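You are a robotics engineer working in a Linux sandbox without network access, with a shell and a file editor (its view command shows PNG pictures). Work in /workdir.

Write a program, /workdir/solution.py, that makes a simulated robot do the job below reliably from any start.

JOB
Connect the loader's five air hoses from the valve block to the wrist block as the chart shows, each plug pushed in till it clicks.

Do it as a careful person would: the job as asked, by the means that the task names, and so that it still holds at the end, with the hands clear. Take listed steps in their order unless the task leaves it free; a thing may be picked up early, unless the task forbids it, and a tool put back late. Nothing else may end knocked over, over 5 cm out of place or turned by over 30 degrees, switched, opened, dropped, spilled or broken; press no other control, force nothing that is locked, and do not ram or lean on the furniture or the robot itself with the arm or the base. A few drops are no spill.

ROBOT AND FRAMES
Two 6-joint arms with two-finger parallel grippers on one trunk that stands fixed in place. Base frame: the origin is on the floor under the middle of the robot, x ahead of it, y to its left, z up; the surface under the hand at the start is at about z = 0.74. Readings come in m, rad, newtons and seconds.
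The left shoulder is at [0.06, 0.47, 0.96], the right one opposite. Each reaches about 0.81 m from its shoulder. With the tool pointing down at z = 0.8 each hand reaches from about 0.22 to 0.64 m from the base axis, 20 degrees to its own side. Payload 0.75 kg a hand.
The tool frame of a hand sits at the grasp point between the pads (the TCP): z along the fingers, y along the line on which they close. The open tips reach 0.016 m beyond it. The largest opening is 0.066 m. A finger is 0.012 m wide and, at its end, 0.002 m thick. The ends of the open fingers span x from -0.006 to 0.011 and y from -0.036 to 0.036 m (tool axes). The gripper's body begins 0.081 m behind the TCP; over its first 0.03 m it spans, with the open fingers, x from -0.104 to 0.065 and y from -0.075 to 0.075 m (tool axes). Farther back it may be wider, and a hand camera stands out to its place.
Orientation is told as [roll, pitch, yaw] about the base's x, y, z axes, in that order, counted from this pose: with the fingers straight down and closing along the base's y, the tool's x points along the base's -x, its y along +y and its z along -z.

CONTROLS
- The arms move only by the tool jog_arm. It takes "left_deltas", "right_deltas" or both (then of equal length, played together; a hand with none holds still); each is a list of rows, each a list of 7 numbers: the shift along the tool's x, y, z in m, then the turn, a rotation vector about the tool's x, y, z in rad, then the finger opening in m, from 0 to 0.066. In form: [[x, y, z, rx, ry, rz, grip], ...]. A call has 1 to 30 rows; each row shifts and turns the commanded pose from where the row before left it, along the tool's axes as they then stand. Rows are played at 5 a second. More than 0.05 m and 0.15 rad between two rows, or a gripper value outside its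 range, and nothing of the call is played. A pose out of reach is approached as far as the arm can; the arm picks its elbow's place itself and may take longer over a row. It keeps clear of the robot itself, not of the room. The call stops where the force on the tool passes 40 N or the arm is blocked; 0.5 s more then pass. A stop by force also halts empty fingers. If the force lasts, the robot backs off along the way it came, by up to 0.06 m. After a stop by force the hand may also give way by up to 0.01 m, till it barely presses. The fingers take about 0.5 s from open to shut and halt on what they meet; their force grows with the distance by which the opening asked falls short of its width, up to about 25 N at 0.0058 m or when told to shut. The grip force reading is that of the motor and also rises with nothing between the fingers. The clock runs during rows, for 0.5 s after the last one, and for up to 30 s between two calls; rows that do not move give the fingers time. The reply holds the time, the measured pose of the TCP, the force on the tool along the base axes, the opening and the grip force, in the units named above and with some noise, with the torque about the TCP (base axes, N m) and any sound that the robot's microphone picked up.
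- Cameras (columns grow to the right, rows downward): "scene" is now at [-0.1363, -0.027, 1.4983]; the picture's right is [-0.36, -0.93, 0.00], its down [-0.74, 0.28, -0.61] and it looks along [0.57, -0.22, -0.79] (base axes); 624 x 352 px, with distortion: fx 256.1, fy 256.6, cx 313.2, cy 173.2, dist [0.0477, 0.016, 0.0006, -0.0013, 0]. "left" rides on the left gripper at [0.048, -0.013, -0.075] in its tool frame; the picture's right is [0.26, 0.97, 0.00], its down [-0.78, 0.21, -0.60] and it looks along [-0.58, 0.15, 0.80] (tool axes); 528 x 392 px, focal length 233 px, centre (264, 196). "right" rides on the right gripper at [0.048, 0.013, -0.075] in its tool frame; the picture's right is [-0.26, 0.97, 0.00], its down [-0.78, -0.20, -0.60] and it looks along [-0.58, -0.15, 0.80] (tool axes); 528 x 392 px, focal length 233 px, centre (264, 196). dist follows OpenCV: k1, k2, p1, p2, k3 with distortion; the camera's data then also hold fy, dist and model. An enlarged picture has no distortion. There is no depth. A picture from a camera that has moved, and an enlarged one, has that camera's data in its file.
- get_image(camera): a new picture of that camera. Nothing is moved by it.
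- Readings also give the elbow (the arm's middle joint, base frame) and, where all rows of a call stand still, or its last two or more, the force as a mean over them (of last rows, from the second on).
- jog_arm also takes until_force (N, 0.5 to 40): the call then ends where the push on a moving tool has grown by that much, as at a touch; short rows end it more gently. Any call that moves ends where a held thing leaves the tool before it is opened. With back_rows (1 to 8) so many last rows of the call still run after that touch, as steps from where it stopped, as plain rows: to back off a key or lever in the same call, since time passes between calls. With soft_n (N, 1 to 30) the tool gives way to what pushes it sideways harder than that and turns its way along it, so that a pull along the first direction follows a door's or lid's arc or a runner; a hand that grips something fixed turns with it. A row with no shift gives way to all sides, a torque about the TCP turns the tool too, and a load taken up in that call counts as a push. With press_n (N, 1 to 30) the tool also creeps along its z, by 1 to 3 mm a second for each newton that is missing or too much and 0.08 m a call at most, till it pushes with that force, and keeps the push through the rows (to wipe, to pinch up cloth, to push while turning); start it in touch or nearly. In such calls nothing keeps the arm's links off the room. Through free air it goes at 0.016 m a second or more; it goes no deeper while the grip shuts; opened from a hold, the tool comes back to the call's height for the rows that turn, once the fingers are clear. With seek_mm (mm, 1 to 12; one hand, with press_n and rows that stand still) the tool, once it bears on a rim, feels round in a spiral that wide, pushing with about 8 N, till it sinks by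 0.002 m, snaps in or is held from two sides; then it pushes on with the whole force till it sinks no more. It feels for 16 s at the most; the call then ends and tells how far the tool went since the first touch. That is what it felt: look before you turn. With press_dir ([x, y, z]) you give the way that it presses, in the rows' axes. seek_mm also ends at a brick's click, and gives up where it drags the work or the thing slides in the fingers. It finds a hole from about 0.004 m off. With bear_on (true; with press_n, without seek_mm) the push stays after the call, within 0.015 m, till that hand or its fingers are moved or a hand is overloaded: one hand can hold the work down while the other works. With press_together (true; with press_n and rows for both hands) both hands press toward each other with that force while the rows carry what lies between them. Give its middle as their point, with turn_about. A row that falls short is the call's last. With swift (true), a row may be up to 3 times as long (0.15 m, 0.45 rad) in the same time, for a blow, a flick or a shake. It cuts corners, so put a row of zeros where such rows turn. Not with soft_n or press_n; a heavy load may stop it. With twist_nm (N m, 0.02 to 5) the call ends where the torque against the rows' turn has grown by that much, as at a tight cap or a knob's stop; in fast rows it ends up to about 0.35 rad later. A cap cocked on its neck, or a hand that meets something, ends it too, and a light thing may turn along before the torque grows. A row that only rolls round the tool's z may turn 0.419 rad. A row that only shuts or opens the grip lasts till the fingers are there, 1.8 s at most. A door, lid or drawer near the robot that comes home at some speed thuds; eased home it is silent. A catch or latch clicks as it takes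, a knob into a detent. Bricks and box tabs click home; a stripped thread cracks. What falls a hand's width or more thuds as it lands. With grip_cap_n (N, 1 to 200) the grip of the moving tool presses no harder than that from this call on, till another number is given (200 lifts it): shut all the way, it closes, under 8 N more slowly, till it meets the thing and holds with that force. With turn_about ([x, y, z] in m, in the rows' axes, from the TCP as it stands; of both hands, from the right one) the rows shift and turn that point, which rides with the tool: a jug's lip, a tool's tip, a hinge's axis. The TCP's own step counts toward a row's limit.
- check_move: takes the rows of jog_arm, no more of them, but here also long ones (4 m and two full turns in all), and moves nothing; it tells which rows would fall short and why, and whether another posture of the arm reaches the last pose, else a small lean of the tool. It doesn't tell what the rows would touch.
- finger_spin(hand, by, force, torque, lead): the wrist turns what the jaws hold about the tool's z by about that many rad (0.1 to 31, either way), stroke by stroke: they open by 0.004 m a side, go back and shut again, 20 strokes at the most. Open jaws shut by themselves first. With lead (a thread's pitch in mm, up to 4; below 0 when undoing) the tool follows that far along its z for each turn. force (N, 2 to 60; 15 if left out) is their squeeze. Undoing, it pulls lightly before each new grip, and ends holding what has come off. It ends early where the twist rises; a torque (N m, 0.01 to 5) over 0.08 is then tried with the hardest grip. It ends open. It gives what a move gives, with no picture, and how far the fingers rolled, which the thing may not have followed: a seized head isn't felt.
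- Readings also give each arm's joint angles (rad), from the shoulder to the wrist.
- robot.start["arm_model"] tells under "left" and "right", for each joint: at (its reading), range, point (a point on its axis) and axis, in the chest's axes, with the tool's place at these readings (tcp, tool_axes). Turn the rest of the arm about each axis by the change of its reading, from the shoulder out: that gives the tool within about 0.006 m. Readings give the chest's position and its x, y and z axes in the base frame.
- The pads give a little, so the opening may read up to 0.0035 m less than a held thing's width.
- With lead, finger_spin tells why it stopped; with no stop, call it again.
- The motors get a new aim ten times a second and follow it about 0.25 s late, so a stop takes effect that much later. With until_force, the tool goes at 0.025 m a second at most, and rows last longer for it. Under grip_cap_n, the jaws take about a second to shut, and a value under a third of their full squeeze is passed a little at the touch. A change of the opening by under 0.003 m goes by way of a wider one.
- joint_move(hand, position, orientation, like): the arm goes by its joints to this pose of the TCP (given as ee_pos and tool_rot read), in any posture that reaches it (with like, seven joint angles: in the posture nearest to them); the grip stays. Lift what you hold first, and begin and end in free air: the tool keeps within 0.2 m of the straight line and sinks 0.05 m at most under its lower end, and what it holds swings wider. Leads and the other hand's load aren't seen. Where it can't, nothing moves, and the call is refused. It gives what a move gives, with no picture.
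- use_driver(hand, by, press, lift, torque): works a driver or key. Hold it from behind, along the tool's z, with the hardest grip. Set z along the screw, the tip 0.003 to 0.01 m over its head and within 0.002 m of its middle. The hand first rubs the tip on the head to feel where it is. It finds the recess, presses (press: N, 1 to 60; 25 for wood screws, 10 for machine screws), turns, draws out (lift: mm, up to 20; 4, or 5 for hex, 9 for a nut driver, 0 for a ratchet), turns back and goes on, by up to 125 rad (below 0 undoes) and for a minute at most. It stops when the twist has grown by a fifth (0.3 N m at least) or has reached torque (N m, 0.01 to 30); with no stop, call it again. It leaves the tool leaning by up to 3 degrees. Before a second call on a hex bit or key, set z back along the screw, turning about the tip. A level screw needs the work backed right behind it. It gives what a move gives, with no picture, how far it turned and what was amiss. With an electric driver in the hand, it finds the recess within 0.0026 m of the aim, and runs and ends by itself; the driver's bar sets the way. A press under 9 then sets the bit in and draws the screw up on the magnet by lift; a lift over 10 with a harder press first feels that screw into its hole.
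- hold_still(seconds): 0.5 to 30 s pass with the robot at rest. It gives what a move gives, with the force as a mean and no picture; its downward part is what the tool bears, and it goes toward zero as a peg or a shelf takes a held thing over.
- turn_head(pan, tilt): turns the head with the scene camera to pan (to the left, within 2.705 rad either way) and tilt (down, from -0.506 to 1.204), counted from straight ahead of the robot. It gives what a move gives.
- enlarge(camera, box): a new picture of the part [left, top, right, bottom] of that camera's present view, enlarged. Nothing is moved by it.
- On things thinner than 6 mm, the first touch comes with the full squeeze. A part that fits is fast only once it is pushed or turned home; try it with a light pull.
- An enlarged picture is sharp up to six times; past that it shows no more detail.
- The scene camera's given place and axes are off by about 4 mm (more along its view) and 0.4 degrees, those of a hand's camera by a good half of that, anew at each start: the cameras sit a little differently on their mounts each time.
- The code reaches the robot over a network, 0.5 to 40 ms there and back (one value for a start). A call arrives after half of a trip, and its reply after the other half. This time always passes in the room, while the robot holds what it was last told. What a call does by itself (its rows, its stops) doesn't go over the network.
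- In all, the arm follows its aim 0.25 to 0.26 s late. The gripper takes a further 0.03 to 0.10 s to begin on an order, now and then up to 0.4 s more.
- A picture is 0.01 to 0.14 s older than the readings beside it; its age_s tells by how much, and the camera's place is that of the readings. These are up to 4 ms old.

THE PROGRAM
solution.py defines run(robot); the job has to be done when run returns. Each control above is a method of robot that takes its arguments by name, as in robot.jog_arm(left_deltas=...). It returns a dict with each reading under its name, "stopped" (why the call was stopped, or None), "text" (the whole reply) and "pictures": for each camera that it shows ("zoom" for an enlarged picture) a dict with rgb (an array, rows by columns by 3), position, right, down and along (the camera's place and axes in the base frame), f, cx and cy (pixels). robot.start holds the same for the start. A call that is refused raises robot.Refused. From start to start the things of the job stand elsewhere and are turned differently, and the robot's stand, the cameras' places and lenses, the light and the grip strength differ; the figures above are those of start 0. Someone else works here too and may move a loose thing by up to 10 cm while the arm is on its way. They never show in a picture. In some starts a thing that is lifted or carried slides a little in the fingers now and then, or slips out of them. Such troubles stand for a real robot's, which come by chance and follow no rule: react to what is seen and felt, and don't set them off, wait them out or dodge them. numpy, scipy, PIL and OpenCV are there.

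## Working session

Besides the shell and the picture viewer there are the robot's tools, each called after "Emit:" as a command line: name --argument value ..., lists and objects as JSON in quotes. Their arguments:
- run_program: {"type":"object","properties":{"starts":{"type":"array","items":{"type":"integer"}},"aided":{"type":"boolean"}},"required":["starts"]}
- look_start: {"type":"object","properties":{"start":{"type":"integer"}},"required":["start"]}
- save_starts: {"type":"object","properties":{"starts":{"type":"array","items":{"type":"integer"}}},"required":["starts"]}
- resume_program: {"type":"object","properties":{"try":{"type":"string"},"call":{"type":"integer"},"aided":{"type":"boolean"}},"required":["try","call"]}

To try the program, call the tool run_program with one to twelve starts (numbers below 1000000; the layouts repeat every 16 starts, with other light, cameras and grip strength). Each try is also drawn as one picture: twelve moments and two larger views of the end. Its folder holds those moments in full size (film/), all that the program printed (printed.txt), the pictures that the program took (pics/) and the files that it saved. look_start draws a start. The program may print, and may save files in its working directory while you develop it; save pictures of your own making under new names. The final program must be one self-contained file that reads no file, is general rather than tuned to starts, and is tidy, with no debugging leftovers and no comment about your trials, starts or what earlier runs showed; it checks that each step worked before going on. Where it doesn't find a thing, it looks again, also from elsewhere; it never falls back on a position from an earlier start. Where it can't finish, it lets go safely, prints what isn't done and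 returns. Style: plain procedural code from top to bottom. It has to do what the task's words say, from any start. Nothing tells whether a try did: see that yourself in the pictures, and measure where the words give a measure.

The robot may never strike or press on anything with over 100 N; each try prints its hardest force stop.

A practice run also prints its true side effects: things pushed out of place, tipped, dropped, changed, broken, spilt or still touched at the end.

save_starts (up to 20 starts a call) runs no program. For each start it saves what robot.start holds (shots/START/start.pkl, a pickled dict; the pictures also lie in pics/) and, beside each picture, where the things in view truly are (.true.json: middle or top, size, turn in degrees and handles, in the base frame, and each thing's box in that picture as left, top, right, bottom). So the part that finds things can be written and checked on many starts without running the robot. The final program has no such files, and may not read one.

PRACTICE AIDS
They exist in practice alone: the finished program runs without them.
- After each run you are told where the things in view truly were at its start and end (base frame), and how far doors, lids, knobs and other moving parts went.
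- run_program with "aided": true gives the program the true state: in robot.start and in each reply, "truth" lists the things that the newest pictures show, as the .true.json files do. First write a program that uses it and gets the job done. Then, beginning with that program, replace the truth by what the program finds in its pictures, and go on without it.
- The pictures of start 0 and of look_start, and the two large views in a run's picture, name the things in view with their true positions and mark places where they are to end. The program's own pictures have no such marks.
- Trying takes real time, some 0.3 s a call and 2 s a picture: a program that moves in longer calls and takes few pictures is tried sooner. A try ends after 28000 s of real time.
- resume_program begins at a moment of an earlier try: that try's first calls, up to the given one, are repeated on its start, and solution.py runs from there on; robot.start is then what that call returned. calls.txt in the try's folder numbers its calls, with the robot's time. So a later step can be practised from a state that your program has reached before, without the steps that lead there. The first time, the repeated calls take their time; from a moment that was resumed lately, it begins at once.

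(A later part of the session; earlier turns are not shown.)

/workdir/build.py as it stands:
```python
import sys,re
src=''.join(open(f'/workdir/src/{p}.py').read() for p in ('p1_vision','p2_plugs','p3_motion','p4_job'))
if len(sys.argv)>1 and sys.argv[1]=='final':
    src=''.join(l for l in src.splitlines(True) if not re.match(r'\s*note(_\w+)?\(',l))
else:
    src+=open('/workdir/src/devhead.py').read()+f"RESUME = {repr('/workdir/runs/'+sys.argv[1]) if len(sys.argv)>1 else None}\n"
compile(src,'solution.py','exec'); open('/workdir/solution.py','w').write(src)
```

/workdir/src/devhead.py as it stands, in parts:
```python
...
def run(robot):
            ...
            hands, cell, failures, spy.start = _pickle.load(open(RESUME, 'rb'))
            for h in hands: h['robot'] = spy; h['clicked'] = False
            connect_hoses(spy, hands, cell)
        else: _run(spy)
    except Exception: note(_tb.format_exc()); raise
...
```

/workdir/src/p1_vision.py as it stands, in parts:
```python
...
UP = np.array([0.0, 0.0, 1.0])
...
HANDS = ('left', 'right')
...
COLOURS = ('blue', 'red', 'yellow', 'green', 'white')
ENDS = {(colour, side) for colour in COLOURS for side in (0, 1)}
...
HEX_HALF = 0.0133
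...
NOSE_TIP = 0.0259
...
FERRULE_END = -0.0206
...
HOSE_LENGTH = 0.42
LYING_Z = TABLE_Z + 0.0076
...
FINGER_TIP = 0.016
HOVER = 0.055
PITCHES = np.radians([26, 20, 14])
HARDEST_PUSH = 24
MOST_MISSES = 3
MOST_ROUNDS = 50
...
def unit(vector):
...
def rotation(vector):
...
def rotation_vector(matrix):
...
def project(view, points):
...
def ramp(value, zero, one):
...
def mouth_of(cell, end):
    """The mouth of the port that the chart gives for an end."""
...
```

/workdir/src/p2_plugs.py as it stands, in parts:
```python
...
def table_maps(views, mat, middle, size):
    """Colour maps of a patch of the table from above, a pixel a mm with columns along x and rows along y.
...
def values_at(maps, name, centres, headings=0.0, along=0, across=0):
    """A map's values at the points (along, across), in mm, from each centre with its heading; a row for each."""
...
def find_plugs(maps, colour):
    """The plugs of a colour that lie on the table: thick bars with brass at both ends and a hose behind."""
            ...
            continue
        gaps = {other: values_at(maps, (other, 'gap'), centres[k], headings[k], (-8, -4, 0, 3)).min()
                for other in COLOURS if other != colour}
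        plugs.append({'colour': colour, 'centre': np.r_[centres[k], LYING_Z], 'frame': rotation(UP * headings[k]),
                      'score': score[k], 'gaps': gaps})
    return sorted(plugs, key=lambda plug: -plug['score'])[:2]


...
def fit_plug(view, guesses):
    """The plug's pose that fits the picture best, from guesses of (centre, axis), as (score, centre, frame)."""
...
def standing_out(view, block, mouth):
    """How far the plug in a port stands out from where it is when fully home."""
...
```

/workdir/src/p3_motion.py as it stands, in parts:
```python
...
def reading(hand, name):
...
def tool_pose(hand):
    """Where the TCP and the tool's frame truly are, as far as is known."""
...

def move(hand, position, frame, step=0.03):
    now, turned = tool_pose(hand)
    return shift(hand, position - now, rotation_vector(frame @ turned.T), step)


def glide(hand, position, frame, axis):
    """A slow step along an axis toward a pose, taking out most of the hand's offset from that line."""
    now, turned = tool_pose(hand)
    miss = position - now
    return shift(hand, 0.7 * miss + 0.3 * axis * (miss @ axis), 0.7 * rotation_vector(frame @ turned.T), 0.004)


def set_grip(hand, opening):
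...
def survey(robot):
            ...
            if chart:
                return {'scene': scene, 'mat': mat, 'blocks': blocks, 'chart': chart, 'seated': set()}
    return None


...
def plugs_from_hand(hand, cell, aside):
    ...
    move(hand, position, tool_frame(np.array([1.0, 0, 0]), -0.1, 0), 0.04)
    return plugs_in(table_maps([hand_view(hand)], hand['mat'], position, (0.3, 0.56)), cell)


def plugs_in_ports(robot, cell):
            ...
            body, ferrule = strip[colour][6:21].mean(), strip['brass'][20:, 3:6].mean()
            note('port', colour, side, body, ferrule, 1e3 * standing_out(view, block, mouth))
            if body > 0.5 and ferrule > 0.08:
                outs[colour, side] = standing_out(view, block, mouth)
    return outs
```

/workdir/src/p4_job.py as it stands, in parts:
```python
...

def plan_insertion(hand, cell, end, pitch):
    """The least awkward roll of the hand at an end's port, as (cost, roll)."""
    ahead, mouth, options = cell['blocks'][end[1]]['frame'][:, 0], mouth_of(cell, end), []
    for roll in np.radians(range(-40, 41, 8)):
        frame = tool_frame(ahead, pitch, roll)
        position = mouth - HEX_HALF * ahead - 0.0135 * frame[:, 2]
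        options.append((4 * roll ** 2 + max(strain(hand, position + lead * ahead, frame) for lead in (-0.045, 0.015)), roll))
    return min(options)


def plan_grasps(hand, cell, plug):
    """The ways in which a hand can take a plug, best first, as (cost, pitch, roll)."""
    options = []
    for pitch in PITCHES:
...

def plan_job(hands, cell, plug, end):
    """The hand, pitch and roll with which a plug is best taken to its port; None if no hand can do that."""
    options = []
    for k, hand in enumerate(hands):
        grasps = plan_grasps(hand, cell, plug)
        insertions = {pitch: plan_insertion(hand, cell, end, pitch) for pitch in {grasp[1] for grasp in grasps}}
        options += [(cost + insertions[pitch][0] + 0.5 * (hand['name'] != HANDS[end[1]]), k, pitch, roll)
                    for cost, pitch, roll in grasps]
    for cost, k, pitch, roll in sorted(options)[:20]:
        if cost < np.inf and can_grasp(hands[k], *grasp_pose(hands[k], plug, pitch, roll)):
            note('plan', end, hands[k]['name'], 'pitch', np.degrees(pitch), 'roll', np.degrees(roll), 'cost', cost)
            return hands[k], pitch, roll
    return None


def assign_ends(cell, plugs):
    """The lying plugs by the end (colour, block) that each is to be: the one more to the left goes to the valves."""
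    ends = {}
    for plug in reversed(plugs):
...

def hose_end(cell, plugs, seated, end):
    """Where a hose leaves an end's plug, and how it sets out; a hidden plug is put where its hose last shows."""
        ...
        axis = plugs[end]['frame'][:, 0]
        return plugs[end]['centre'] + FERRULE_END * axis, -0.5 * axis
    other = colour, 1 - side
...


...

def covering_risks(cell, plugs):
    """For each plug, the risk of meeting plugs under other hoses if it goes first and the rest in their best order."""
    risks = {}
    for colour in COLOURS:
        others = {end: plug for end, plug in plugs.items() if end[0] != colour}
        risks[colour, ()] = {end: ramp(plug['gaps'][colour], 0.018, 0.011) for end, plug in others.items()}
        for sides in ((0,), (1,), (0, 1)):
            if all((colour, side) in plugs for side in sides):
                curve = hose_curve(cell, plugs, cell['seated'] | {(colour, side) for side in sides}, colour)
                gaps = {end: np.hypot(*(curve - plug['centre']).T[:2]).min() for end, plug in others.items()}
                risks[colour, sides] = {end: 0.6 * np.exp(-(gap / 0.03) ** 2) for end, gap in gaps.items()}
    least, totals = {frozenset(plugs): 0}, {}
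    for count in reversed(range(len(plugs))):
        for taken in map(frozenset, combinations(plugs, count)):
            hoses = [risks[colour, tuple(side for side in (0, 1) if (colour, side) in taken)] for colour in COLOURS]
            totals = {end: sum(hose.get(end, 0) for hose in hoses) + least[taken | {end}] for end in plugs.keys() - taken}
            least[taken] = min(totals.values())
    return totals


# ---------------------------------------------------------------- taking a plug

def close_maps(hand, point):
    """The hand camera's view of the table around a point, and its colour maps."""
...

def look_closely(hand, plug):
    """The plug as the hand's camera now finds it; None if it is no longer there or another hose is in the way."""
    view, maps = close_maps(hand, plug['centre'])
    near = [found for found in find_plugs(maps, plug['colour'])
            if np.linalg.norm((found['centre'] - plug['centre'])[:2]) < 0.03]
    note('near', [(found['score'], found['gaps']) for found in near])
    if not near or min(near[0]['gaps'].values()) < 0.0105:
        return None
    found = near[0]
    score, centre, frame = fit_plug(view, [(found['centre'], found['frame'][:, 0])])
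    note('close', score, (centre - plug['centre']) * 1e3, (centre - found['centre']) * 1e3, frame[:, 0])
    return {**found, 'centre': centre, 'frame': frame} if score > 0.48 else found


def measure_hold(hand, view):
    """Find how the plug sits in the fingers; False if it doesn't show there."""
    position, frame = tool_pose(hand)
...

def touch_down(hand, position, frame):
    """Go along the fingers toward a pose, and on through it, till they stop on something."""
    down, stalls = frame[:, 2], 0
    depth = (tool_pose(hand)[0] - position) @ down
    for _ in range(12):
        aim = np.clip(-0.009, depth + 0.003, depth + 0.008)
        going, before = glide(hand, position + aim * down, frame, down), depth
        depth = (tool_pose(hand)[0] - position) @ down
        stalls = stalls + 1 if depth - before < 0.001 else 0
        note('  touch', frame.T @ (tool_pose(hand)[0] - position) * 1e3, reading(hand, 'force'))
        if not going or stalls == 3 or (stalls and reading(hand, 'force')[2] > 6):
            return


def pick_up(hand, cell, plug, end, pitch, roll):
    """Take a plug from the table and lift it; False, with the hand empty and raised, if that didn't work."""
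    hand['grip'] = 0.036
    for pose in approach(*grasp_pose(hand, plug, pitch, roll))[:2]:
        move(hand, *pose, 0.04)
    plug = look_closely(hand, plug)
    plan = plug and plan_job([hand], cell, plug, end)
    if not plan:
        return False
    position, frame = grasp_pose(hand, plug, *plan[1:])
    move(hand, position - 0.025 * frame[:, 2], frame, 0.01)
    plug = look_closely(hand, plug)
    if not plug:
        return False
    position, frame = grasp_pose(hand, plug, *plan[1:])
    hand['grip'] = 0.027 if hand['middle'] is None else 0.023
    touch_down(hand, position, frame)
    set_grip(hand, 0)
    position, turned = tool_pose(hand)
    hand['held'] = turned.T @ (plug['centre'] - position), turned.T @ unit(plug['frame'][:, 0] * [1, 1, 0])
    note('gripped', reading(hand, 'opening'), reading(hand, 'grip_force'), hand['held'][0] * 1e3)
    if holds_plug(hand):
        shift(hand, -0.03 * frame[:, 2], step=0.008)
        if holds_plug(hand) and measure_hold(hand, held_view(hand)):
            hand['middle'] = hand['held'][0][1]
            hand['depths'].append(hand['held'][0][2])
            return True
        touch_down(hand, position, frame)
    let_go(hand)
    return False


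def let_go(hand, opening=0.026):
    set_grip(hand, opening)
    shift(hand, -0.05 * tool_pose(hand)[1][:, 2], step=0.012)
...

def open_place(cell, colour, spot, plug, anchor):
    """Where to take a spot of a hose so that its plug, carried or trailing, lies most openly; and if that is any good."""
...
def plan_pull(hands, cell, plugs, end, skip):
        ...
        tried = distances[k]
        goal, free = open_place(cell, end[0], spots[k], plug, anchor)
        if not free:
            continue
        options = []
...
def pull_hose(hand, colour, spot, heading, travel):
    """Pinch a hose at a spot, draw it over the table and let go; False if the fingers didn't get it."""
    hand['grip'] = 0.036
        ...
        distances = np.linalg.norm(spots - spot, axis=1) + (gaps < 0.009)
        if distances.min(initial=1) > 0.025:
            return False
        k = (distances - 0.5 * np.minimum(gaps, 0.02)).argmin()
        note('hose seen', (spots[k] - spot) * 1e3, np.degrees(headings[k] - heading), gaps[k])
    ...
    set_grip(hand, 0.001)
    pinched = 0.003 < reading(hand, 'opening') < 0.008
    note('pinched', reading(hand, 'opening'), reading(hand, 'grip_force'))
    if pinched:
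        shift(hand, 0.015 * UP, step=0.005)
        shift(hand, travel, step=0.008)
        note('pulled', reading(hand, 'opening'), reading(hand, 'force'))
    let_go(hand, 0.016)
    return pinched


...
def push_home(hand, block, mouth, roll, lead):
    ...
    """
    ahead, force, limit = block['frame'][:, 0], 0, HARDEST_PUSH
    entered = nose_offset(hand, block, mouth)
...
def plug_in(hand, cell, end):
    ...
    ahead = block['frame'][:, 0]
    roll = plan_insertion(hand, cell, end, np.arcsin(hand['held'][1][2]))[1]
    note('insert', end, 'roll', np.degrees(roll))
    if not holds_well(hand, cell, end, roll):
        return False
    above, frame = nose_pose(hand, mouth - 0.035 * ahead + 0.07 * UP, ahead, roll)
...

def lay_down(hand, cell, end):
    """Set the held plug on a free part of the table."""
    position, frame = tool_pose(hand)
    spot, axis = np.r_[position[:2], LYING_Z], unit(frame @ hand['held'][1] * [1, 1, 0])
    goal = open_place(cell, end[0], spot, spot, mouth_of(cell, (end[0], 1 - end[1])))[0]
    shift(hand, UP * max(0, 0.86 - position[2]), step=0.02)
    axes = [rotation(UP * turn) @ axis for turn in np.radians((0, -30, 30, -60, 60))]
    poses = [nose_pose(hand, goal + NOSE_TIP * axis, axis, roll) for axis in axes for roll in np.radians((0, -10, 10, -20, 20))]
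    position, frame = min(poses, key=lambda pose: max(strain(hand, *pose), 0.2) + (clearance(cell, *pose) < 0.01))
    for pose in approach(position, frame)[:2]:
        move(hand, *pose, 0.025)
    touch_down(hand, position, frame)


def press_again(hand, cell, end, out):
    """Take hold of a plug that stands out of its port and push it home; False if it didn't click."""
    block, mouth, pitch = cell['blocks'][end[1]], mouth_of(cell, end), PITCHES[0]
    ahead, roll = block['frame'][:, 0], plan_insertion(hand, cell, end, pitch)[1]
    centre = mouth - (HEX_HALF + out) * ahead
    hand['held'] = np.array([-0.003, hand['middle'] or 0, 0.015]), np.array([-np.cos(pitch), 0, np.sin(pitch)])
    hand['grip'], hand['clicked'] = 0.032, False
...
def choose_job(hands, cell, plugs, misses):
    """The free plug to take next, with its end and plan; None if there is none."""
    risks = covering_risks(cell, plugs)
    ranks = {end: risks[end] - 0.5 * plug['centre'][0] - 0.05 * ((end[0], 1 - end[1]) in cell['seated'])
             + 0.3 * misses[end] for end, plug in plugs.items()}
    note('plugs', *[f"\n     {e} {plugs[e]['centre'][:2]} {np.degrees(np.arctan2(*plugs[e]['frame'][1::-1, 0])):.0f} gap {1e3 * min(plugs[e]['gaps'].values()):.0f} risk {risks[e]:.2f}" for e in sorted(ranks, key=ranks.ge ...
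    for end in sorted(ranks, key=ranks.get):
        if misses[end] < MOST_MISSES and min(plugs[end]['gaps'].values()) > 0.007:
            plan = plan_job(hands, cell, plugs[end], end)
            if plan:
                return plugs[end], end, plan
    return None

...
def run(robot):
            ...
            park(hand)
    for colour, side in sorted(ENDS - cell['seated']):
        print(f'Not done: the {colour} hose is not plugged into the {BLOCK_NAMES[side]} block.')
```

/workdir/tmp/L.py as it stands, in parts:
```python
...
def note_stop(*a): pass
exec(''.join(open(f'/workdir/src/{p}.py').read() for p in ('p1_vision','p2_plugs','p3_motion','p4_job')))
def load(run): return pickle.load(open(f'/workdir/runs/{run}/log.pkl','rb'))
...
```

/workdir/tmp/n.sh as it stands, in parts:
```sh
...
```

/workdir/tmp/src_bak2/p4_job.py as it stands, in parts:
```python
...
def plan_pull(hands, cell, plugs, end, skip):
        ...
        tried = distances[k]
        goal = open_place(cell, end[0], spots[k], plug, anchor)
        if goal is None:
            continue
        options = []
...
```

```bash
cd /workdir; X="locate|check|chart|block|     \(|plugs"; tmp/n.sh 023_start9 15 38 "$X|touch" 200; echo;  tmp/n.sh 023_start9 83 100 "$X" 120; echo;  tmp/n.sh 023_start9 147 163 "$X" 120; echo; tmp/n.sh 023_start11 15 34 "$X" 120; echo; tmp/n.sh 023_start11 93 115 "$X" 120
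```

```text
[19] plan ('white', 0) left pitch 20.0 roll -8.0 cost 0.9354
[22] near [((0.9824411), {'blue': (0.1), 'red': (0.1), 'yellow': (0.025125), 'green': (0.1)})]
[22] close 0.6212 [-3.41  -1.579 -2.952] [ 0.59  -0.579 -2.952] [ 0.057  0.998 -0.012]
[23] plan ('white', 0) left pitch 20.0 roll -8.0 cost 0.9724
[25] near [((0.92424166), {'blue': (0.1), 'red': (0.1), 'yellow': (0.02528125), 'green': (0.1)})]
[25] close 0.6381 [-0.244 -1.506  1.693] [ 0.756 -3.506 -1.259] [ 0.062  0.998 -0.01 ]
[33] gripped 0.0157 33.2 [-2.209  0.378 15.215]
[35] hold 0.6236 [-2.163  1.538 14.712] [-0.935 -0.004  0.353] 0.0157
[35] insert ('white', 0) roll -16.0
[35] well 9.1832 14.7123 [14.712]
[36] HEARD thud
[38] STOP left None ['left hand out of reach, approached as far as the arm can: row 5 (row 5: the arm is stretched; short by 0.009 m and 0.0 rad)']
[38] == after ('white', 0) FAILED 42.7

[87] plan ('yellow', 0) left pitch 26.0 roll -16.0 cost 0.741
[90] near [((0.98437846), {'blue': (0.1), 'red': (0.1), 'green': (0.1), 'white': (0.018030375)})]
[90] close 0.5997 [-3.271 -0.971 -2.155] [ 0.729 -0.971 -2.155] [ 0.041  0.999 -0.023]
[91] plan ('yellow', 0) left pitch 20.0 roll -16.0 cost 0.8333
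[93] near [((0.95636797), {'blue': (0.1), 'red': (0.1), 'green': (0.1), 'white': (0.01816967)})]
[93] close 0.5878 [ 0.281 -0.324  0.007] [ 0.281 -1.324 -2.148] [ 0.031  0.999 -0.006]
[94]   touch [ -0.536   2.89  -10.681] [ 3.5 -4.4 -2.5]
[95]   touch [ -0.86   -0.711 -11.568] [-4.3  4.1  0.6]
[96]   touch [ -0.175  -1.624 -11.649] [-1.4  0.8  0.7]
[97]   touch [ -0.25   -1.91  -11.535] [-3.6  2.6  2.7]
[98] gripped 0.0001 25.8 [-4.592  4.383 27.906]
[100] == after ('yellow', 0) FAILED 110.2

[151] plan ('yellow', 0) left pitch 20.0 roll -16.0 cost 2.2181
[154] near [((0.981645), {'blue': (0.1), 'red': (0.1), 'green': (0.1), 'white': (0.02948125)})]
[154] close 0.6041 [-3.198 -0.484 -4.171] [ 0.802  0.516 -4.171] [ 0.073  0.997 -0.021]
[155] plan ('yellow', 0) left pitch 26.0 roll -24.0 cost 1.4578
[157] near [((0.9216405), {'blue': (0.1), 'red': (0.1), 'green': (0.1), 'white': (0.0266875)})]
[157] close 0.5596 [-0.903 -0.187 -0.099] [ 1.097  1.813 -4.27 ] [ 0.068  0.998 -0.018]
[158]   touch [ -0.061   2.267 -16.24 ] [-2.3  2.7  1.1]
[159]   touch [  1.859   2.135 -10.778] [-2.6  2.   2.3]
[160]   touch [ 1.082  1.892 -8.574] [-5.7  3.9  4.6]
[161]   touch [ 1.134  1.842 -8.452] [-7.1  3.6  7.5]
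[162] gripped 0.0142 32.8 [-3.988  1.064 22.171]

[19] plan ('yellow', 0) left pitch 20.0 roll -8.0 cost 0.3677
[22] near [((0.9651326), {'blue': (0.1), 'red': (0.1), 'green': (0.1), 'white': (0.059693653)})]
[22] close 0.609 [-3.63  -3.217 -4.768] [ 0.37   0.783 -4.768] [ 0.09   0.995 -0.043]
[23] plan ('yellow', 0) left pitch 14.0 roll -8.0 cost 0.6065
[25] near [((0.9416299), {'blue': (0.1), 'red': (0.07995936), 'green': (0.1), 'white': (0.05767815)})]
[25] close 0.5847 [1.09  0.346 1.369] [ 0.09   0.346 -3.399] [ 0.093  0.995 -0.034]
[26]   touch [ 0.017  3.268 -8.043] [ 0.9 -2.6 -0.8]
[27]   touch [-0.117  0.076 -7.755] [ 0.6 -0.5  0.8]
[28]   touch [-0.114 -0.685 -7.438] [-3.4  3.9 -0.3]
[29] gripped 0.0145 33.2 [-1.449  1.962 21.765]
[31] hold 0.5672 [-1.738  2.906 21.975] [-0.966 -0.002  0.26 ] 0.0139
[31] insert ('yellow', 0) roll 0.0
[31] well 10.3548 21.9754 [21.975]
[31] open place [0.436 0.094 0.748] [0.406 0.014 0.748] room 0.045 plug [0.436 0.094 0.748] anchor [ 0.505 -0.242  0.785

[97] plan ('yellow', 0) left pitch 26.0 roll -8.0 cost 0.2056
[100] near [((0.9492659), {'blue': (0.1), 'red': (0.041314248), 'green': (0.1), 'white': (0.1)})]
[100] close 0.5304 [-6.516 -4.794 -1.619] [-1.516 -1.794 -1.619] [ 0.721  0.692 -0.046]
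[101] plan ('yellow', 0) left pitch 26.0 roll -8.0 cost 0.2167
[103] near [((0.9186391), {'blue': (0.1), 'red': (0.04151115), 'green': (0.1), 'white': (0.1)})]
[103] close 0.514 [ 0.731  0.543 -0.81 ] [-1.269 -1.457 -2.429] [ 0.719  0.694 -0.039]
[104]   touch [  0.293   3.478 -14.875] [-5.7  8.4  2.5]
[105]   touch [ 0.779  0.823 -8.742] [-5.2  7.9  2.6]
[106]   touch [ 0.974 -1.154 -4.371] [ 1.9 -4.2  0.6]
[107]   touch [ 1.183 -1.235 -3.449] [ 0.8 -4.8  3. ]
[108]   touch [ 1.16  -1.149 -3.338] [-1.  -1.3  3.7]
[109]   touch [ 0.953 -0.796 -3.293] [-5.6  6.4  5.8]
[110] gripped 0.0155 33.5 [-3.258  4.654 16.351]
[112] hold 0.6053 [-6.448  3.54  16.614] [-0.877  0.035  0.478] 0.0142
[112] insert ('yellow', 0) roll 0.0
[112] well 13.5861 16.6137 [21.975 16.614]
[115] == after ('yellow', 0) FAILED 126.0
```

```bash
cd /workdir; python3 - <<'E'
import re,glob,numpy as np
rows=[]
for f in sorted(glob.glob('runs/023_start*/notes.txt')):
    c=[];g=None
    for l in open(f):
        v=lambda s:np.array([float(x) for x in s.split()])
        if '] plugs' in l: c=[];g=None
        m=re.search(r"plan \('(\w+)'",l)
        if m: col=m.group(1)
        m=re.search(r'^\[(\d+)\] close (\S+) \[(.*?)\] \[(.*?)\] \[(.*?)\]',l)
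        if m: c.append((float(m.group(2)),v(m.group(3)),v(m.group(4)),v(m.group(5)),m.group(1)))
        m=re.search(r'gripped (\S+) \S+ \[(.*?)\]',l)
        if m: g=v(m.group(2))
        m=re.search(r'\] hold (\S+) \[(.*?)\]',l)
        if m and g is not None and len(c)==2:
            rows.append((f[5:-10],c[1][4],col,c[0][0],c[1][0],np.linalg.norm(c[1][1]),float(m.group(1)),v(m.group(2))-g,c[0][2],c[1][2],np.degrees(np.arccos(min(1,c[0][3]@c[1][3]))))); g=None
np.set_printoptions(precision=1,suppress=True)
print(len(rows))
for col in ('blue','red','yellow','green','white'): 
    R=np.array([(r[3],r[4],r[6]) for r in rows if r[2]==col]); print(col,np.round(R.mean(0),2).tolist(),np.round(R.min(0),2).tolist())
for r in rows:
    if min(r[3],r[4])<0.5 or r[5]>5 or abs(r[7][0])>4: print(*r[:3],'%.2f %.2f d%.1f hold %.2f'%r[3:7],r[7],r[8],r[9],'%.1f'%r[10])
print(np.percentile([r[5] for r in rows if min(r[3],r[4])>0.48],[50,90,97,100]))
E
```

```text
152
blue [0.57, 0.57, 0.63] [0.45, 0.42, 0.54]
red [0.56, 0.58, 0.6] [0.46, 0.52, 0.53]
yellow [0.56, 0.56, 0.62] [0.46, 0.43, 0.57]
green [0.56, 0.57, 0.62] [0.46, 0.37, 0.45]
white [0.58, 0.58, 0.59] [0.4, 0.39, 0.47]
023_start10 119 green 0.53 0.50 d4.8 hold 0.62 [-1.1 -1.7  0.7] [-0.4  0.  -3.5] [0.2 3.9 0.3] 1.3
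023_start11 217 red 0.46 0.54 d4.9 hold 0.56 [-3.   0.1  2. ] [-1.3 -1.6 -2.7] [-0.6  0.8 -4.5] 0.0
023_start11 402 blue 0.47 0.43 d5.5 hold 0.54 [-0.  -0.1  7.4] [-1.8  1.  -6.6] [-2.2 -0.8 -5.5] 1.6
023_start11 522 green 0.50 0.57 d1.7 hold 0.63 [-0.1  0.  -3.2] [-0.4 -0.8 -3.3] [ 0.6 -2.4 -3. ] 1.7
023_start12 328 green 0.46 0.41 d3.4 hold 0.45 [ 6.8 -3.5 -9.2] [-2.3 -5.3  1.8] [-4.3 -4.5  0.2] 4.0
023_start12 950 green 0.58 0.60 d2.0 hold 0.59 [-4.  -3.3  1.8] [-2.  -2.7  0.3] [-3.3 -4.4  1.7] 1.9
023_start13 177 white 0.53 0.55 d2.2 hold 0.54 [-4.3 -2.   2.6] [-0.4  1.3 -2.2] [-1.2  3.4 -0.5] 0.0
023_start13 541 green 0.50 0.51 d6.9 hold 0.58 [-0.1 -0.5 -1.3] [5.3 5.8 0.9] [ 3.4  3.4 -1.5] 1.0
023_start14 390 green 0.52 0.43 d2.7 hold 0.52 [ 5.8 -0.9 -5. ] [-0.2 -5.4  0.6] [ 0.1 -2.6 -0.7] 2.1
023_start15 241 green 0.50 0.49 d5.9 hold 0.60 [-0.1 -0.1  1.9] [ 0.3 -2.4 -0.4] [  3.  -10.6   3.1] 5.8
023_start15 420 green 0.50 0.60 d1.2 hold 0.55 [-2.9  0.1  3. ] [-0.4  0.7 -3.2] [ 1.9  3.1 -2.3] 0.0
023_start5 296 green 0.53 0.45 d1.5 hold 0.57 [ 6.6  1.6 -8. ] [-1.   6.8  3.3] [-0.6  8.6  3. ] 0.0
023_start5 423 green 0.53 0.49 d1.5 hold 0.62 [ 0.2 -1.  -0.6] [-0.8  6.3  3.4] [ 0.2 10.8  4.6] 0.0
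023_start6 488 green 0.52 0.37 d10.6 hold 0.53 [  7.6   1.6 -10.5] [8.1 9.1 5.8] [4.5 4.8 1.7] 2.6
023_start6 527 green 0.54 0.50 d3.4 hold 0.58 [-2.   0.3  2.6] [-2.1  0.7 -1.6] [-3.1  3.   1.5] 0.6
023_start7 113 yellow 0.50 0.55 d2.4 hold 0.59 [-1.7  0.9  1.9] [-0.4  1.1 -1.5] [-0.2  4.3  0.5] 2.2
023_start7 336 green 0.48 0.56 d1.5 hold 0.57 [-3.8  0.5  2.8] [0.1 6.3 2.4] [1.5 8.4 2.3] 0.4
023_start7 559 yellow 0.59 0.43 d4.1 hold 0.62 [  7.3   0.2 -11.7] [ -4.  -10.8   8.2] [ -3.4 -10.7   5.8] 2.6
023_start8 72 yellow 0.46 0.49 d5.5 hold 0.61 [-1.4  0.3 -1.8] [-0.2 -0.6 -5.3] [-0.  -1.5 -5.2] 0.0
023_start8 258 white 0.40 0.39 d5.8 hold 0.47 [ 6.2 -1.9 -8.2] [ -4.1 -12.6  10.3] [ 3.5  0.5 -5.8] 5.4
023_start8 443 blue 0.45 0.42 d4.1 hold 0.64 [ 2.2 -3.   1.2] [ 0.6  3.4 -4.4] [ 3.3  5.  -1.6] 0.0
[1.8 3.5 4.5 6.9]
```

```bash
cd /workdir/tmp; cat > so.py <<'E'
from L import *
from multiprocessing import Pool
def one(run):
    log=load(run); I=tables(run,log)
    st=sorted(glob.glob(f'/workdir/runs/{run}/state_*.pkl'),key=lambda s:int(s.split('_')[-1][:-4]))
    res={}
    for i in I:
        f=f'/workdir/runs/{run}/state_{i-1}.pkl'
        try: hands,cell,_,_=pickle.load(open(f,'rb'))
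        except FileNotFoundError: continue
        for end in cell['seated']:
            v=view(run,log,i+end[1]); m=mouth_of(cell,end); p=project(v,m)
            if 20<p[0]<v['rgb'].shape[1]-20 and 15<p[1]<v['rgb'].shape[0]-20:
                res.setdefault(end,[]).append(1e3*standing_out(v,cell['blocks'][end[1]],m))
    return run+' '+' | '.join(f"{e[0][0]}{e[1]} "+' '.join('%.1f'%x for k,x in enumerate(v) if k==0 or abs(x-v[k-1])>0.25) for e,v in res.items())
if __name__=='__main__':
    with Pool(6) as p:
        for r in p.map(one,[f'023_start{s}' for s in (0,5,6,7,8,9,10,11,12,13,14,15)]): print(r)
E
nproc; time python3 so.py
```

```text
2
023_start0 y1 1.2 1.6 1.2 | r1 0.6 | w1 0.4 | g1 0.4 | b1 0.6
023_start5 y1 1.0 0.6 | w1 1.0 | r1 0.8 | b0 -1.2 | b1 0.4 | g1 0.4
023_start6 y1 0.6 | w1 0.2 -0.6 0.2 | r1 -0.4 | b0 0.0 | b1 -0.2
023_start7 r0 -0.8 0.0 0.4 0.4 0.6 | r1 0.2 | y1 -0.2 | w1 -0.4 0.2 | b1 0.2 0.6 0.2 0.2 | g1 0.0 | b0 0.2 1.0 0.4
023_start8 y1 0.4 | r1 1.4 | w1 0.4 | g1 0.2 | b1 0.0
023_start9 w1 1.2 0.6 | r1 -0.6 | y1 0.2 | g1 0.8 | b1 -0.4
023_start10 r1 0.4 | g1 0.8 0.2 | y1 1.0 | w1 1.0 | b0 0.8
023_start11 y1 0.2 | r1 0.2 -0.2 0.2 | w1 0.4 | b1 0.4 0.6
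023_start12 y1 1.2 0.8 | g1 0.0 2.2 1.8 2.2 1.8 2.6 1.8 2.2 1.8 | w1 0.6 0.8 0.2 0.6 3.0 3.4 -0.2 | r1 -0.6 | b1 0.4 0.0 | b0 -1.6
023_start13 w1 -0.2 | b1 0.0 0.4 0.2 0.6 | g1 1.4 | y1 0.8
023_start14 y1 0.2 | r1 0.6 | w1 0.0 | b0 -0.4 | b1 0.2
023_start15 r0 -0.6 | w1 0.8 0.4 0.8 0.2 0.6 -0.2 | b1 0.0 0.4 0.0 0.4 0.0 0.4 0.0 0.6 | y1 0.4 | b0 0.6 0.8 0.4 | g1 0.6
real	1m24.297s
user	2m13.054s
sys	0m6.154s
```

```bash
cd /workdir; cat > tmp/ed.py <<'E'
import re
P1,P2,P3,P4=['/workdir/src/%s.py'%p for p in ('p1_vision','p2_plugs','p3_motion','p4_job')]
def sub(path, old, new):
    s=open(path).read(); assert s.count(old)==1,(path,old,s.count(old)); open(path,'w').write(s.replace(old,new))
def fn(path,name,new):
    s=open(path).read(); m=re.search(r'^def '+name+r'\(.*?(?=\n\n\n|\n?\Z)',s,re.S|re.M); assert m,name
    open(path,'w').write(s[:m.start()]+new.strip('\n')+s[m.end():])
E
rm -rf tmp/src_bak3; cp -r src tmp/src_bak3; cd tmp; python3 - <<'E'
from ed import *
sub(P1,"HOVER = 0.055\n","USUAL_HOLD = np.array([-0.003, 0, 0.015])\nHOVER = 0.055\n")
sub(P1,"HARDEST_PUSH","LANDINGS = {0: 0.02, 0.012: 0.021, -0.012: 0.021, 0.032: 0.011, -0.026: 0.014, 0.042: 0.011, -0.04: 0.012}\nHARDEST_PUSH")
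fn(P3,'move','''
def move(hand, position, frame, step=0.03):
    """Go to a pose; where the arm falls short on the way, go on for a bit without turning and try again."""
    for _ in range(5):
        now, turned = tool_pose(hand)
        if shift(hand, position - now, rotation_vector(frame @ turned.T), step) or hand['reply']['stopped']:
            return
        rest = position - tool_pose(hand)[0]
        if np.linalg.norm(rest) < 0.025:
            return
        shift(hand, 0.4 * rest * [1, 1, 0], step=step)
''')
sub(P3,"""    return plugs_in(table_maps([hand_view(hand)], hand['mat'], position, (0.3, 0.56)), cell)""",
"""    return plugs_in(table_maps([hand_view(hand)], hand['mat'], position + [0.05, 0, 0], (0.4, 0.56)), cell)""")
sub(P3,"""            note('port', colour, side, body, ferrule, 1e3 * standing_out(view, block, mouth))
""","")
sub(P3,"""    return outs
""","""    note('ports', ' '.join(f'{c[0]}{s} {1e3 * out:.1f}' for (c, s), out in outs.items()))
    return outs
""")
fn(P4,'plan_insertion','''
def plan_insertion(hand, cell, end, pitch):
    """The least awkward roll of the hand at an end's port, as (cost, roll); the cost is infinite if none will do."""
    ahead, mouth, options = cell['blocks'][end[1]]['frame'][:, 0], mouth_of(cell, end), [(np.inf, 0)]
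    for roll in np.radians(range(-40, 41, 8)):
        frame = tool_frame(ahead, pitch, roll)
        position = mouth - HEX_HALF * ahead - frame @ USUAL_HOLD
        room = clearance(cell, position, frame)
        if room > 0.003:
            cost = 4 * roll ** 2 + 2 * ramp(room, 0.007, 0.003)
            options.append((cost + max(strain(hand, position + lead * ahead, frame) for lead in (-0.045, 0.015)), roll))
    return min(options)
''')
fn(P4,'plan_job','''
def plan_job(hands, cell, plug, end):
    """The hand, pitch and roll with which a plug is best taken; None if no hand can take it.

    A hand that can't reach the port comes last: it only brings the plug to where the other one can take over.
    """
    options = []
    for k, hand in enumerate(hands):
        grasps = plan_grasps(hand, cell, plug)
        insertions = {pitch: plan_insertion(hand, cell, end, pitch)[0] for pitch in {grasp[1] for grasp in grasps}}
        options += [(cost + min(insertions[pitch], 8) + 0.5 * (hand['name'] != HANDS[end[1]]), k, pitch, roll)
                    for cost, pitch, roll in grasps]
    for cost, k, pitch, roll in sorted(options)[:25]:
        if can_grasp(hands[k], *grasp_pose(hands[k], plug, pitch, roll)):
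            note('plan', end, hands[k]['name'], 'pitch', np.degrees(pitch), 'roll', np.degrees(roll), 'cost', cost)
            return hands[k], pitch, roll
    return None
''')
sub(P4,"def hose_end(",'''def lying_place(cell, plug, seated, end):
    """Where an end's plug lies with these ends seated: it is drawn along if the hose's other end goes far."""
    other = end[0], 1 - end[1]
    excess = np.linalg.norm(plug['centre'] - mouth_of(cell, other)) - 0.9 * HOSE_LENGTH
    return plug['centre'] - max(excess, 0) * (other in seated - cell['seated']) * plug['frame'][:, 0]


def hose_end(''')
sub(P4,"return plugs[end]['centre'] + FERRULE_END * axis, -0.5 * axis","return lying_place(cell, plugs[end], seated, end) + FERRULE_END * axis, -0.5 * axis")
fn(P4,'covering_risks','''
def covering_risks(cell, plugs):
    """For each plug, the risk of meeting plugs under other hoses if it goes first and the rest in their best order."""
    cases = [(end, drawn) for end in plugs for drawn in (False, True)]
    places = np.array([lying_place(cell, plugs[end], ENDS if drawn else set(), end) for end, drawn in cases])
    risks = {}
    for colour in COLOURS:
        foreign = np.array([end[0] != colour for end, _ in cases])
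        risks[colour, ()] = foreign * ramp(values_at(cell['table'], (colour, 'gap'), places)[:, 0], 0.02, 0.011)
        for sides in ((0,), (1,), (0, 1)):
            if all((colour, side) in plugs for side in sides):
                curve = hose_curve(cell, plugs, cell['seated'] | {(colour, side) for side in sides}, colour)
                gaps = np.linalg.norm((curve - places[:, None])[..., :2], axis=2).min(1)
                risks[colour, sides] = foreign * 0.6 * np.exp(-(gaps / 0.03) ** 2)
    least, totals = {frozenset(plugs): 0}, {}
    for count in reversed(range(len(plugs))):
        for taken in map(frozenset, combinations(plugs, count)):
            risk = sum(risks[colour, tuple(side for side in (0, 1) if (colour, side) in taken)] for colour in COLOURS)
            totals = {end: risk[cases.index((end, (end[0], 1 - end[1]) in taken))] + least[taken | {end}]
                      for end in plugs.keys() - taken}
            least[taken] = min(totals.values())
    return totals
''')
fn(P4,'look_closely','''
def look_closely(hand, plug):
    """The plug as the hand's camera now finds it, with the room at each landing; None if it is no longer there."""
    view, maps = close_maps(hand, plug['centre'])
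    near = [found for found in find_plugs(maps, plug['colour'])
            if np.linalg.norm((found['centre'] - plug['centre'])[:2]) < 0.03][:1]
    guesses = near + [plug] * ('rooms' in plug)
    if not guesses:
        return None
    score, centre, frame = fit_plug(view, [(guess['centre'], guess['frame'][:, 0]) for guess in guesses])
    note('close', score, (centre - plug['centre']) * 1e3, (centre - guesses[0]['centre']) * 1e3, frame[:, 0], [found['score'] for found in near])
    if score < 0.4 and not near:
        return None
    seen = {**guesses[-1], 'centre': centre, 'frame': frame} if score >= 0.4 else guesses[-1]
    return seen if 'rooms' in seen else {**seen, 'rooms': landing_rooms(maps, near[0])}
''')
sub(P4,"def look_closely(",'''def landing_rooms(maps, plug):
    """For each landing (a shift along the plug, with its opening), how clear of other hoses the fingers come down."""
    heading, rooms = np.arctan2(plug['frame'][1, 0], plug['frame'][0, 0]), {}
    for along, opening in LANDINGS.items():
        tips = 1000 * along + np.array([-10, -5, 0, 5, 10]), (500 * opening + 2) * np.array([-1, -0.5, 0.5, 1])
        rooms[along] = min(values_at(maps, (other, 'gap'), plug['centre'], heading, *tips).min()
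                           for other in COLOURS if other != plug['colour'])
    note('rooms', np.array(list(rooms.values())) * 1e3)
    return rooms


def look_closely(''')
fn(P4,'touch_down','''
def touch_down(hand, position, frame):
    """Go along the fingers toward a pose and on till they stop on something; gives how far the command overshot."""
    down, stalls = frame[:, 2], 0
    depth = (tool_pose(hand)[0] - position) @ down
    for _ in range(16):
        aim = np.clip(-0.009, depth + 0.003, depth + 0.008)
        going, before = glide(hand, position + aim * down, frame, down), depth
        depth = (tool_pose(hand)[0] - position) @ down
        stalls = stalls + 1 if depth - before < 0.001 else 0
        note('  touch', frame.T @ (tool_pose(hand)[0] - position) * 1e3, reading(hand, 'force'))
        if not going or stalls == 6 or (stalls and reading(hand, 'force')[2] > 6):
            break
    return 0.003 * stalls * going


def part_hoses(hand, cell, plug, pitch, roll):
    """Set the fingertips down where other hoses leave room, spread them and draw them along to either side of the plug."""
    position, frame = grasp_pose(hand, plug, pitch, roll)
    axis, down = unit(plug['frame'][:, 0] * [1, 1, 0]), frame[:, 2]
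    options = [along for along in LANDINGS if along == 0 or clearance(cell, position + along * axis, frame) > 0.004
               and strain(hand, position + along * axis, frame) < np.inf]
    along = max(options, key=lambda along: min(plug['rooms'][along], 0.004) - 0.03 * abs(along))
    note('part', along)
    hand['grip'] = LANDINGS[along]
    move(hand, position + along * axis - 0.04 * down, frame, 0.01)
    overshoot = touch_down(hand, position + along * axis, frame)
    height = (position + along * axis - tool_pose(hand)[0]) @ down + 0.002
    set_grip(hand, 0.036)
    shift(hand, -(overshoot + 0.002) * down, step=0.005)
    for rest in np.linspace(along, 0, 2 + round(abs(along) / 0.01))[1:]:
        glide(hand, position + rest * axis - height * down, frame, axis)
        note('  draw', frame.T @ (tool_pose(hand)[0] - position) * 1e3, reading(hand, 'force'))
''')
fn(P4,'pick_up','''
def pick_up(hand, cell, plug, end, pitch, roll):
    """Take a plug from the table and lift it; False if it isn't seen to sit in the fingers after that."""
    hand['grip'] = 0.036
    for pose in approach(*grasp_pose(hand, plug, pitch, roll))[:2]:
        move(hand, *pose, 0.04)
    plug = look_closely(hand, plug)
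    plan = plug and plan_job([hand], cell, plug, end)
    if not plan:
        return False
    position, frame = grasp_pose(hand, plug, *plan[1:])
    if plug['rooms'][0] < 0.003:
        part_hoses(hand, cell, plug, *plan[1:])
    else:
        move(hand, position - 0.025 * frame[:, 2], frame, 0.01)
    plug = look_closely(hand, plug)
    if not plug:
        let_go(hand)
        return False
    position, frame = grasp_pose(hand, plug, *plan[1:])
    hand['grip'] = 0.027 if hand['middle'] is None else 0.023
    touch_down(hand, position, frame)
    set_grip(hand, 0)
    position, turned = tool_pose(hand)
    hand['held'] = turned.T @ (plug['centre'] - position), turned.T @ unit(plug['frame'][:, 0] * [1, 1, 0])
    note('gripped', reading(hand, 'opening'), reading(hand, 'grip_force'), hand['held'][0] * 1e3)
    if holds_plug(hand):
        shift(hand, -0.03 * frame[:, 2], step=0.008)
    if not (holds_plug(hand) and measure_hold(hand, held_view(hand))):
        return False
    hand['middle'] = hand['held'][0][1]
    hand['depths'].append(hand['held'][0][2])
    return True
''')
fn(P4,'open_place','''
def places_around(point, reach):
    steps = np.arange(-reach, reach + 0.001, 0.01)
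    return np.r_[point[:2], LYING_Z] + np.stack(np.meshgrid(steps, steps, 0), -1).reshape(-1, 3)


def room_at(cell, colour, places):
    """How far places on the table lie from the hoses of other colours and from the work area's edges, up to 0.04."""
    valve, wrist = [block['centre'] for block in cell['blocks']]
    x, y, _ = places.T
    gaps = [values_at(cell['table'], (other, 'gap'), places)[:, 0] for other in COLOURS if other != colour]
    return np.minimum(np.min([*gaps, x - 0.23, valve[0] - 0.05 - x, valve[1] + 0.15 - y, y - wrist[1] + 0.15], 0), 0.04)


def open_place(cell, colour, spot, plug, anchor):
    """Where to take a spot of a hose so that its plug, trailing behind, comes to lie in the open; None if nowhere."""
    goals = places_around(spot, 0.1)
    length, distances = np.linalg.norm(plug - spot), np.linalg.norm(plug - goals, axis=1)[:, None] + 1e-6
    trailing = goals + (plug - goals) * np.minimum(length / distances, 1)
    room = np.min([room_at(cell, colour, trailing), room_at(cell, colour, goals) + 0.025,
                   np.linalg.norm(trailing - plug, axis=1)], 0)
    slack = max(np.linalg.norm(spot - anchor), HOSE_LENGTH - 0.03 - 1.2 * length) - np.linalg.norm(goals - anchor, axis=1)
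    score = np.where(slack >= 0, room - 0.05 * np.linalg.norm(goals - spot, axis=1), -1)
    note('open place', spot, goals[score.argmax()], 'room', room[score.argmax()], 'plug', plug, 'anchor', anchor)
    return goals[score.argmax()] if score.max() > 0 else None
''')
sub(P4,"""        goal, free = open_place(cell, end[0], spots[k], plug, anchor)
        if not free:
""","""        goal = open_place(cell, end[0], spots[k], plug, anchor)
        if goal is None:
""")
sub(P4,'''"""Pinch a hose at a spot, draw it over the table and let go; False if the fingers didn't get it."""''',
'''"""Pinch a hose at a spot and carry it over the others, so lightly that it slides if it snags."""''')
sub(P4,"""        if distances.min(initial=1) > 0.025:
            return False
""","""        if distances.min(initial=1) > 0.025:
            return
""")
sub(P4,"""    pinched = 0.003 < reading(hand, 'opening') < 0.008
    note('pinched', reading(hand, 'opening'), reading(hand, 'grip_force'))
    if pinched:
        shift(hand, 0.015 * UP, step=0.005)
        shift(hand, travel, step=0.008)
        note('pulled', reading(hand, 'opening'), reading(hand, 'force'))
    let_go(hand, 0.016)
    return pinched
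""","""    note('pinched', reading(hand, 'opening'), reading(hand, 'grip_force'))
    if 0.002 < reading(hand, 'opening') < 0.008:
        set_grip(hand, 0.0048)
        for way in (0.055 * UP, travel, -0.035 * UP):
            shift(hand, way, step=0.008)
            note('pulled', reading(hand, 'opening'), reading(hand, 'grip_force'), reading(hand, 'force'))
    let_go(hand, 0.016)
""")
sub(P4,"""    roll = plan_insertion(hand, cell, end, np.arcsin(hand['held'][1][2]))[1]
    note('insert', end, 'roll', np.degrees(roll))
    if not holds_well(hand, cell, end, roll):
""","""    cost, roll = plan_insertion(hand, cell, end, np.arcsin(hand['held'][1][2]))
    note('insert', end, 'roll', np.degrees(roll), cost)
    if cost == np.inf or not holds_well(hand, cell, end, roll):
""")
fn(P4,'lay_down','''
def lay_down(hand, cell, end):
    """Set the held plug on a free part of the table, as near to its port as the hand gets."""
    shift(hand, UP * max(0, 0.86 - tool_pose(hand)[0][2]), step=0.02)
    mouth, anchor = mouth_of(cell, end), mouth_of(cell, (end[0], 1 - end[1]))
    goals = places_around(mouth - [0.15, 0, 0], 0.25)
    score = (room_at(cell, end[0], goals) - 0.1 * np.linalg.norm(goals - mouth, axis=1)
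             - np.maximum(np.linalg.norm(goals - anchor, axis=1) - 0.8 * HOSE_LENGTH, 0))
    axes = [rotation(UP * heading * (1 - 2 * end[1]))[:, 0] for heading in np.radians((45, 80, 10))]
    poses = (nose_pose(hand, goal + NOSE_TIP * axis, axis, 0) for goal in goals[np.argsort(-score)] for axis in axes)
    position, frame = next((pose for pose in poses if strain(hand, *pose) < 0.5 and clearance(cell, *pose) > 0.01),
                           tool_pose(hand))
    note('lay', position)
    for pose in approach(position, frame)[:2]:
        move(hand, *pose, 0.025)
    touch_down(hand, position, frame)
''')
sub(P4,"""    hand['held'] = np.array([-0.003, hand['middle'] or 0, 0.015]), np""","""    hand['held'] = USUAL_HOLD + [0, hand['middle'] or 0, 0], np""")
sub(P4,'''push it home; False if it didn't click."""''','''push it home."""''')
sub(P4,"""    let_go(hand)
    return hand['clicked']
""","""    let_go(hand)
""")
sub(P4,"""        if misses[end] < MOST_MISSES and min(plugs[end]['gaps'].values()) > 0.007:
            plan = plan_job(hands, cell, plugs[end], end)
            if plan:
                return plugs[end], end, plan
""","""        plan = misses[end] < MOST_MISSES and plan_job(hands, cell, plugs[end], end)
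        if plan:
            return plugs[end], end, plan
""")
sub(P4,"""    risks = covering_risks(cell, plugs)
""","""    risks = covering_risks(cell, plugs) if plugs else {}
""")
sub(P4,""" gap {1e3 * min(plugs[e]['gaps'].values()):.0f} risk""",""" risk""")
sub(P2,"""        gaps = {other: values_at(maps, (other, 'gap'), centres[k], headings[k], (-8, -4, 0, 3)).min()
                for other in COLOURS if other != colour}
""","")
sub(P2,"""'score': score[k], 'gaps': gaps})""","""'score': score[k]})""")
fn(P4,'connect_hoses','''
def loose_plugs(robot, cell):
    """Note which ports are taken; gives how far each plug stands out that isn't where it was when it clicked."""
    outs = plugs_in_ports(robot, cell)
    cell['seated'] = set(outs)
    cell['home'] = {end: min(outs[end], 0.0015) if out is None else out for end, out in cell['home'].items() if end in outs}
    return {end: out for end, out in outs.items() if out > cell['home'].get(end, -np.inf) + 0.0009}


def connect_hoses(robot, hands, cell):
    """Plug in one end after another, looking anew before each, till the head's camera finds them all home."""
    misses, pulls, presses = Counter(), Counter(), Counter()
    for _ in range(MOST_ROUNDS):
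        note_state(hands, cell)
        loose = {end: out for end, out in loose_plugs(robot, cell).items() if presses[end] < 3}
        if loose:
            end = min(loose)
            hand = min(hands, key=lambda hand: plan_insertion(hand, cell, end, PITCHES[0]))
            press_again(hand, cell, end, loose[end])
            presses[end] += 1
            cell['home'][end] = None if hand['clicked'] else cell['home'].get(end, 0) + 0.0003
            park(hand)
            continue
        if cell['seated'] == ENDS:
            return
        plugs = assign_ends(cell, plugs_from_head(robot, cell))
        job = choose_job(hands, cell, plugs, misses) or search_near_edge(hands, cell, plugs, misses)
        if job:
            plug, end, (hand, pitch, roll) = job
            misses[end] += 1
            if connect_end(hand, cell, plug, end, pitch, roll):
                cell['home'][end] = None
                misses.clear()
            note('== after', end, 'seated' if end in cell['home'] else 'FAILED', hand['reply']['time'])
            park(hand)
        else:
            misses[free_a_plug(hands, cell, plugs, pulls)] = 0
''')
sub(P3,"'seated': set()}","'seated': set(), 'home': {}}")
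sub(P4,"""    for colour, side in sorted(ENDS - cell['seated']):
""","""    loose = loose_plugs(robot, cell)
    for colour, side in sorted(ENDS - cell['seated'] | loose.keys()):
""")
sub('/workdir/src/devhead.py',"h['clicked'] = False\n","h['clicked'] = False\n            cell.setdefault('home', dict.fromkeys(cell['seated']))\n")
E
cd ..; python3 build.py; cd tmp; python3 - <<'E'
from L import *
for run in ('023_start5','023_start0','023_start7'):
    f=sorted(glob.glob(f'/workdir/runs/{run}/state_*.pkl'),key=lambda s:int(s.split('_')[-1][:-4]))[-1]
    hands,cell,_,start=pickle.load(open(f,'rb'))
    for h in hands: h['robot']=types.SimpleNamespace(start=start)
    for side in (0,1):
        for c in sorted(COLOURS,key=lambda c:cell['chart'][c][side]):
            cell['seated']=ENDS-{(c,side)}
            print(run,side,'%.3f'%mouth_of(cell,(c,side))[1],[['%.1f/%.0f'%(r[0],np.degrees(r[1])) for r in [plan_insertion(h,cell,(c,side),p) for p in PITCHES]] for h in hands])
E
```

```text
023_start5 0 0.224 [['0.1/8', '0.1/0', '0.0/0'], ['inf/-40', 'inf/-40', 'inf/-40']]
023_start5 0 0.180 [['0.1/0', '0.0/0', '0.0/0'], ['inf/-24', 'inf/-24', 'inf/-24']]
023_start5 0 0.136 [['0.0/0', '0.0/0', '0.0/0'], ['inf/-24', 'inf/-24', 'inf/-24']]
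023_start5 0 0.092 [['0.0/0', '0.0/0', '0.1/-8'], ['inf/-24', 'inf/-24', 'inf/-24']]
023_start5 0 0.048 [['0.1/-8', '0.1/-8', '0.3/-16'], ['1.0/24', '1.3/24', '1.6/32']]
023_start5 1 -0.057 [['1.4/-24', '1.7/-32', '2.3/-40'], ['0.0/0', '0.1/8', '0.2/8']]
023_start5 1 -0.101 [['inf/-24', 'inf/-24', 'inf/-24'], ['0.0/0', '0.0/0', '0.0/0']]
023_start5 1 -0.145 [['inf/-24', 'inf/-24', 'inf/-24'], ['0.0/0', '0.0/0', '0.0/0']]
023_start5 1 -0.189 [['inf/-24', 'inf/-24', 'inf/-24'], ['0.1/-8', '0.0/0', '0.0/0']]
023_start5 1 -0.233 [['inf/-24', 'inf/-24', 'inf/-24'], ['0.1/-8', '0.1/0', '0.0/0']]
023_start0 0 0.168 [['0.1/8', '0.1/0', '0.0/0'], ['inf/-40', 'inf/-40', 'inf/-40']]
023_start0 0 0.124 [['0.1/0', '0.0/0', '0.0/0'], ['inf/-24', 'inf/-24', 'inf/-24']]
023_start0 0 0.080 [['0.0/0', '0.0/0', '0.0/0'], ['inf/-24', 'inf/-24', 'inf/-24']]
023_start0 0 0.036 [['0.0/0', '0.1/-8', '0.2/-8'], ['0.9/16', '1.9/24', '2.0/24']]
023_start0 0 -0.008 [['0.3/-8', '0.4/-16', '0.6/-16'], ['0.3/8', '0.4/16', '0.6/16']]
023_start0 1 -0.114 [['inf/-40', 'inf/-40', 'inf/-40'], ['0.0/0', '0.0/0', '0.0/0']]
023_start0 1 -0.158 [['inf/-24', 'inf/-24', 'inf/-24'], ['0.0/0', '0.0/0', '0.0/0']]
023_start0 1 -0.202 [['inf/-24', 'inf/-24', 'inf/-24'], ['0.1/-8', '0.0/0', '0.0/0']]
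023_start0 1 -0.246 [['inf/-24', 'inf/-24', 'inf/-24'], ['0.1/-8', '0.1/-8', '0.0/0']]
023_start0 1 -0.290 [['inf/-24', 'inf/-24', 'inf/-24'], ['0.2/-8', '0.1/-8', '0.1/0']]
023_start7 0 0.068 [['0.0/0', '0.0/0', '0.1/-8'], ['2.2/24', 'inf/-40', 'inf/-40']]
023_start7 0 0.024 [['0.1/-8', '0.3/-8', '0.4/-16'], ['0.5/16', '0.9/16', '1.6/24']]
023_start7 0 -0.020 [['0.5/-16', '0.9/-16', '1.6/-24'], ['0.1/8', '0.3/8', '0.4/16']]
023_start7 0 -0.064 [['2.2/-24', 'inf/-24', 'inf/-24'], ['0.0/0', '0.0/0', '0.1/8']]
023_start7 0 -0.108 [['inf/-24', 'inf/-24', 'inf/-24'], ['0.0/0', '0.0/0', '0.0/0']]
023_start7 1 -0.212 [['inf/-40', 'inf/-40', 'inf/-40'], ['0.1/-8', '0.1/0', '0.0/0']]
023_start7 1 -0.256 [['inf/-24', 'inf/-24', 'inf/-24'], ['0.2/-8', '0.1/-8', '0.0/0']]
023_start7 1 -0.300 [['inf/-24', 'inf/-24', 'inf/-24'], ['0.3/-8', '0.1/-8', '0.1/0']]
023_start7 1 -0.344 [['inf/-24', 'inf/-24', 'inf/-24'], ['0.4/-16', '0.3/-8', '0.1/-8']]
023_start7 1 -0.388 [['inf/-24', 'inf/-24', 'inf/-24'], ['0.5/-16', '0.4/-8', '0.1/-8']]
```

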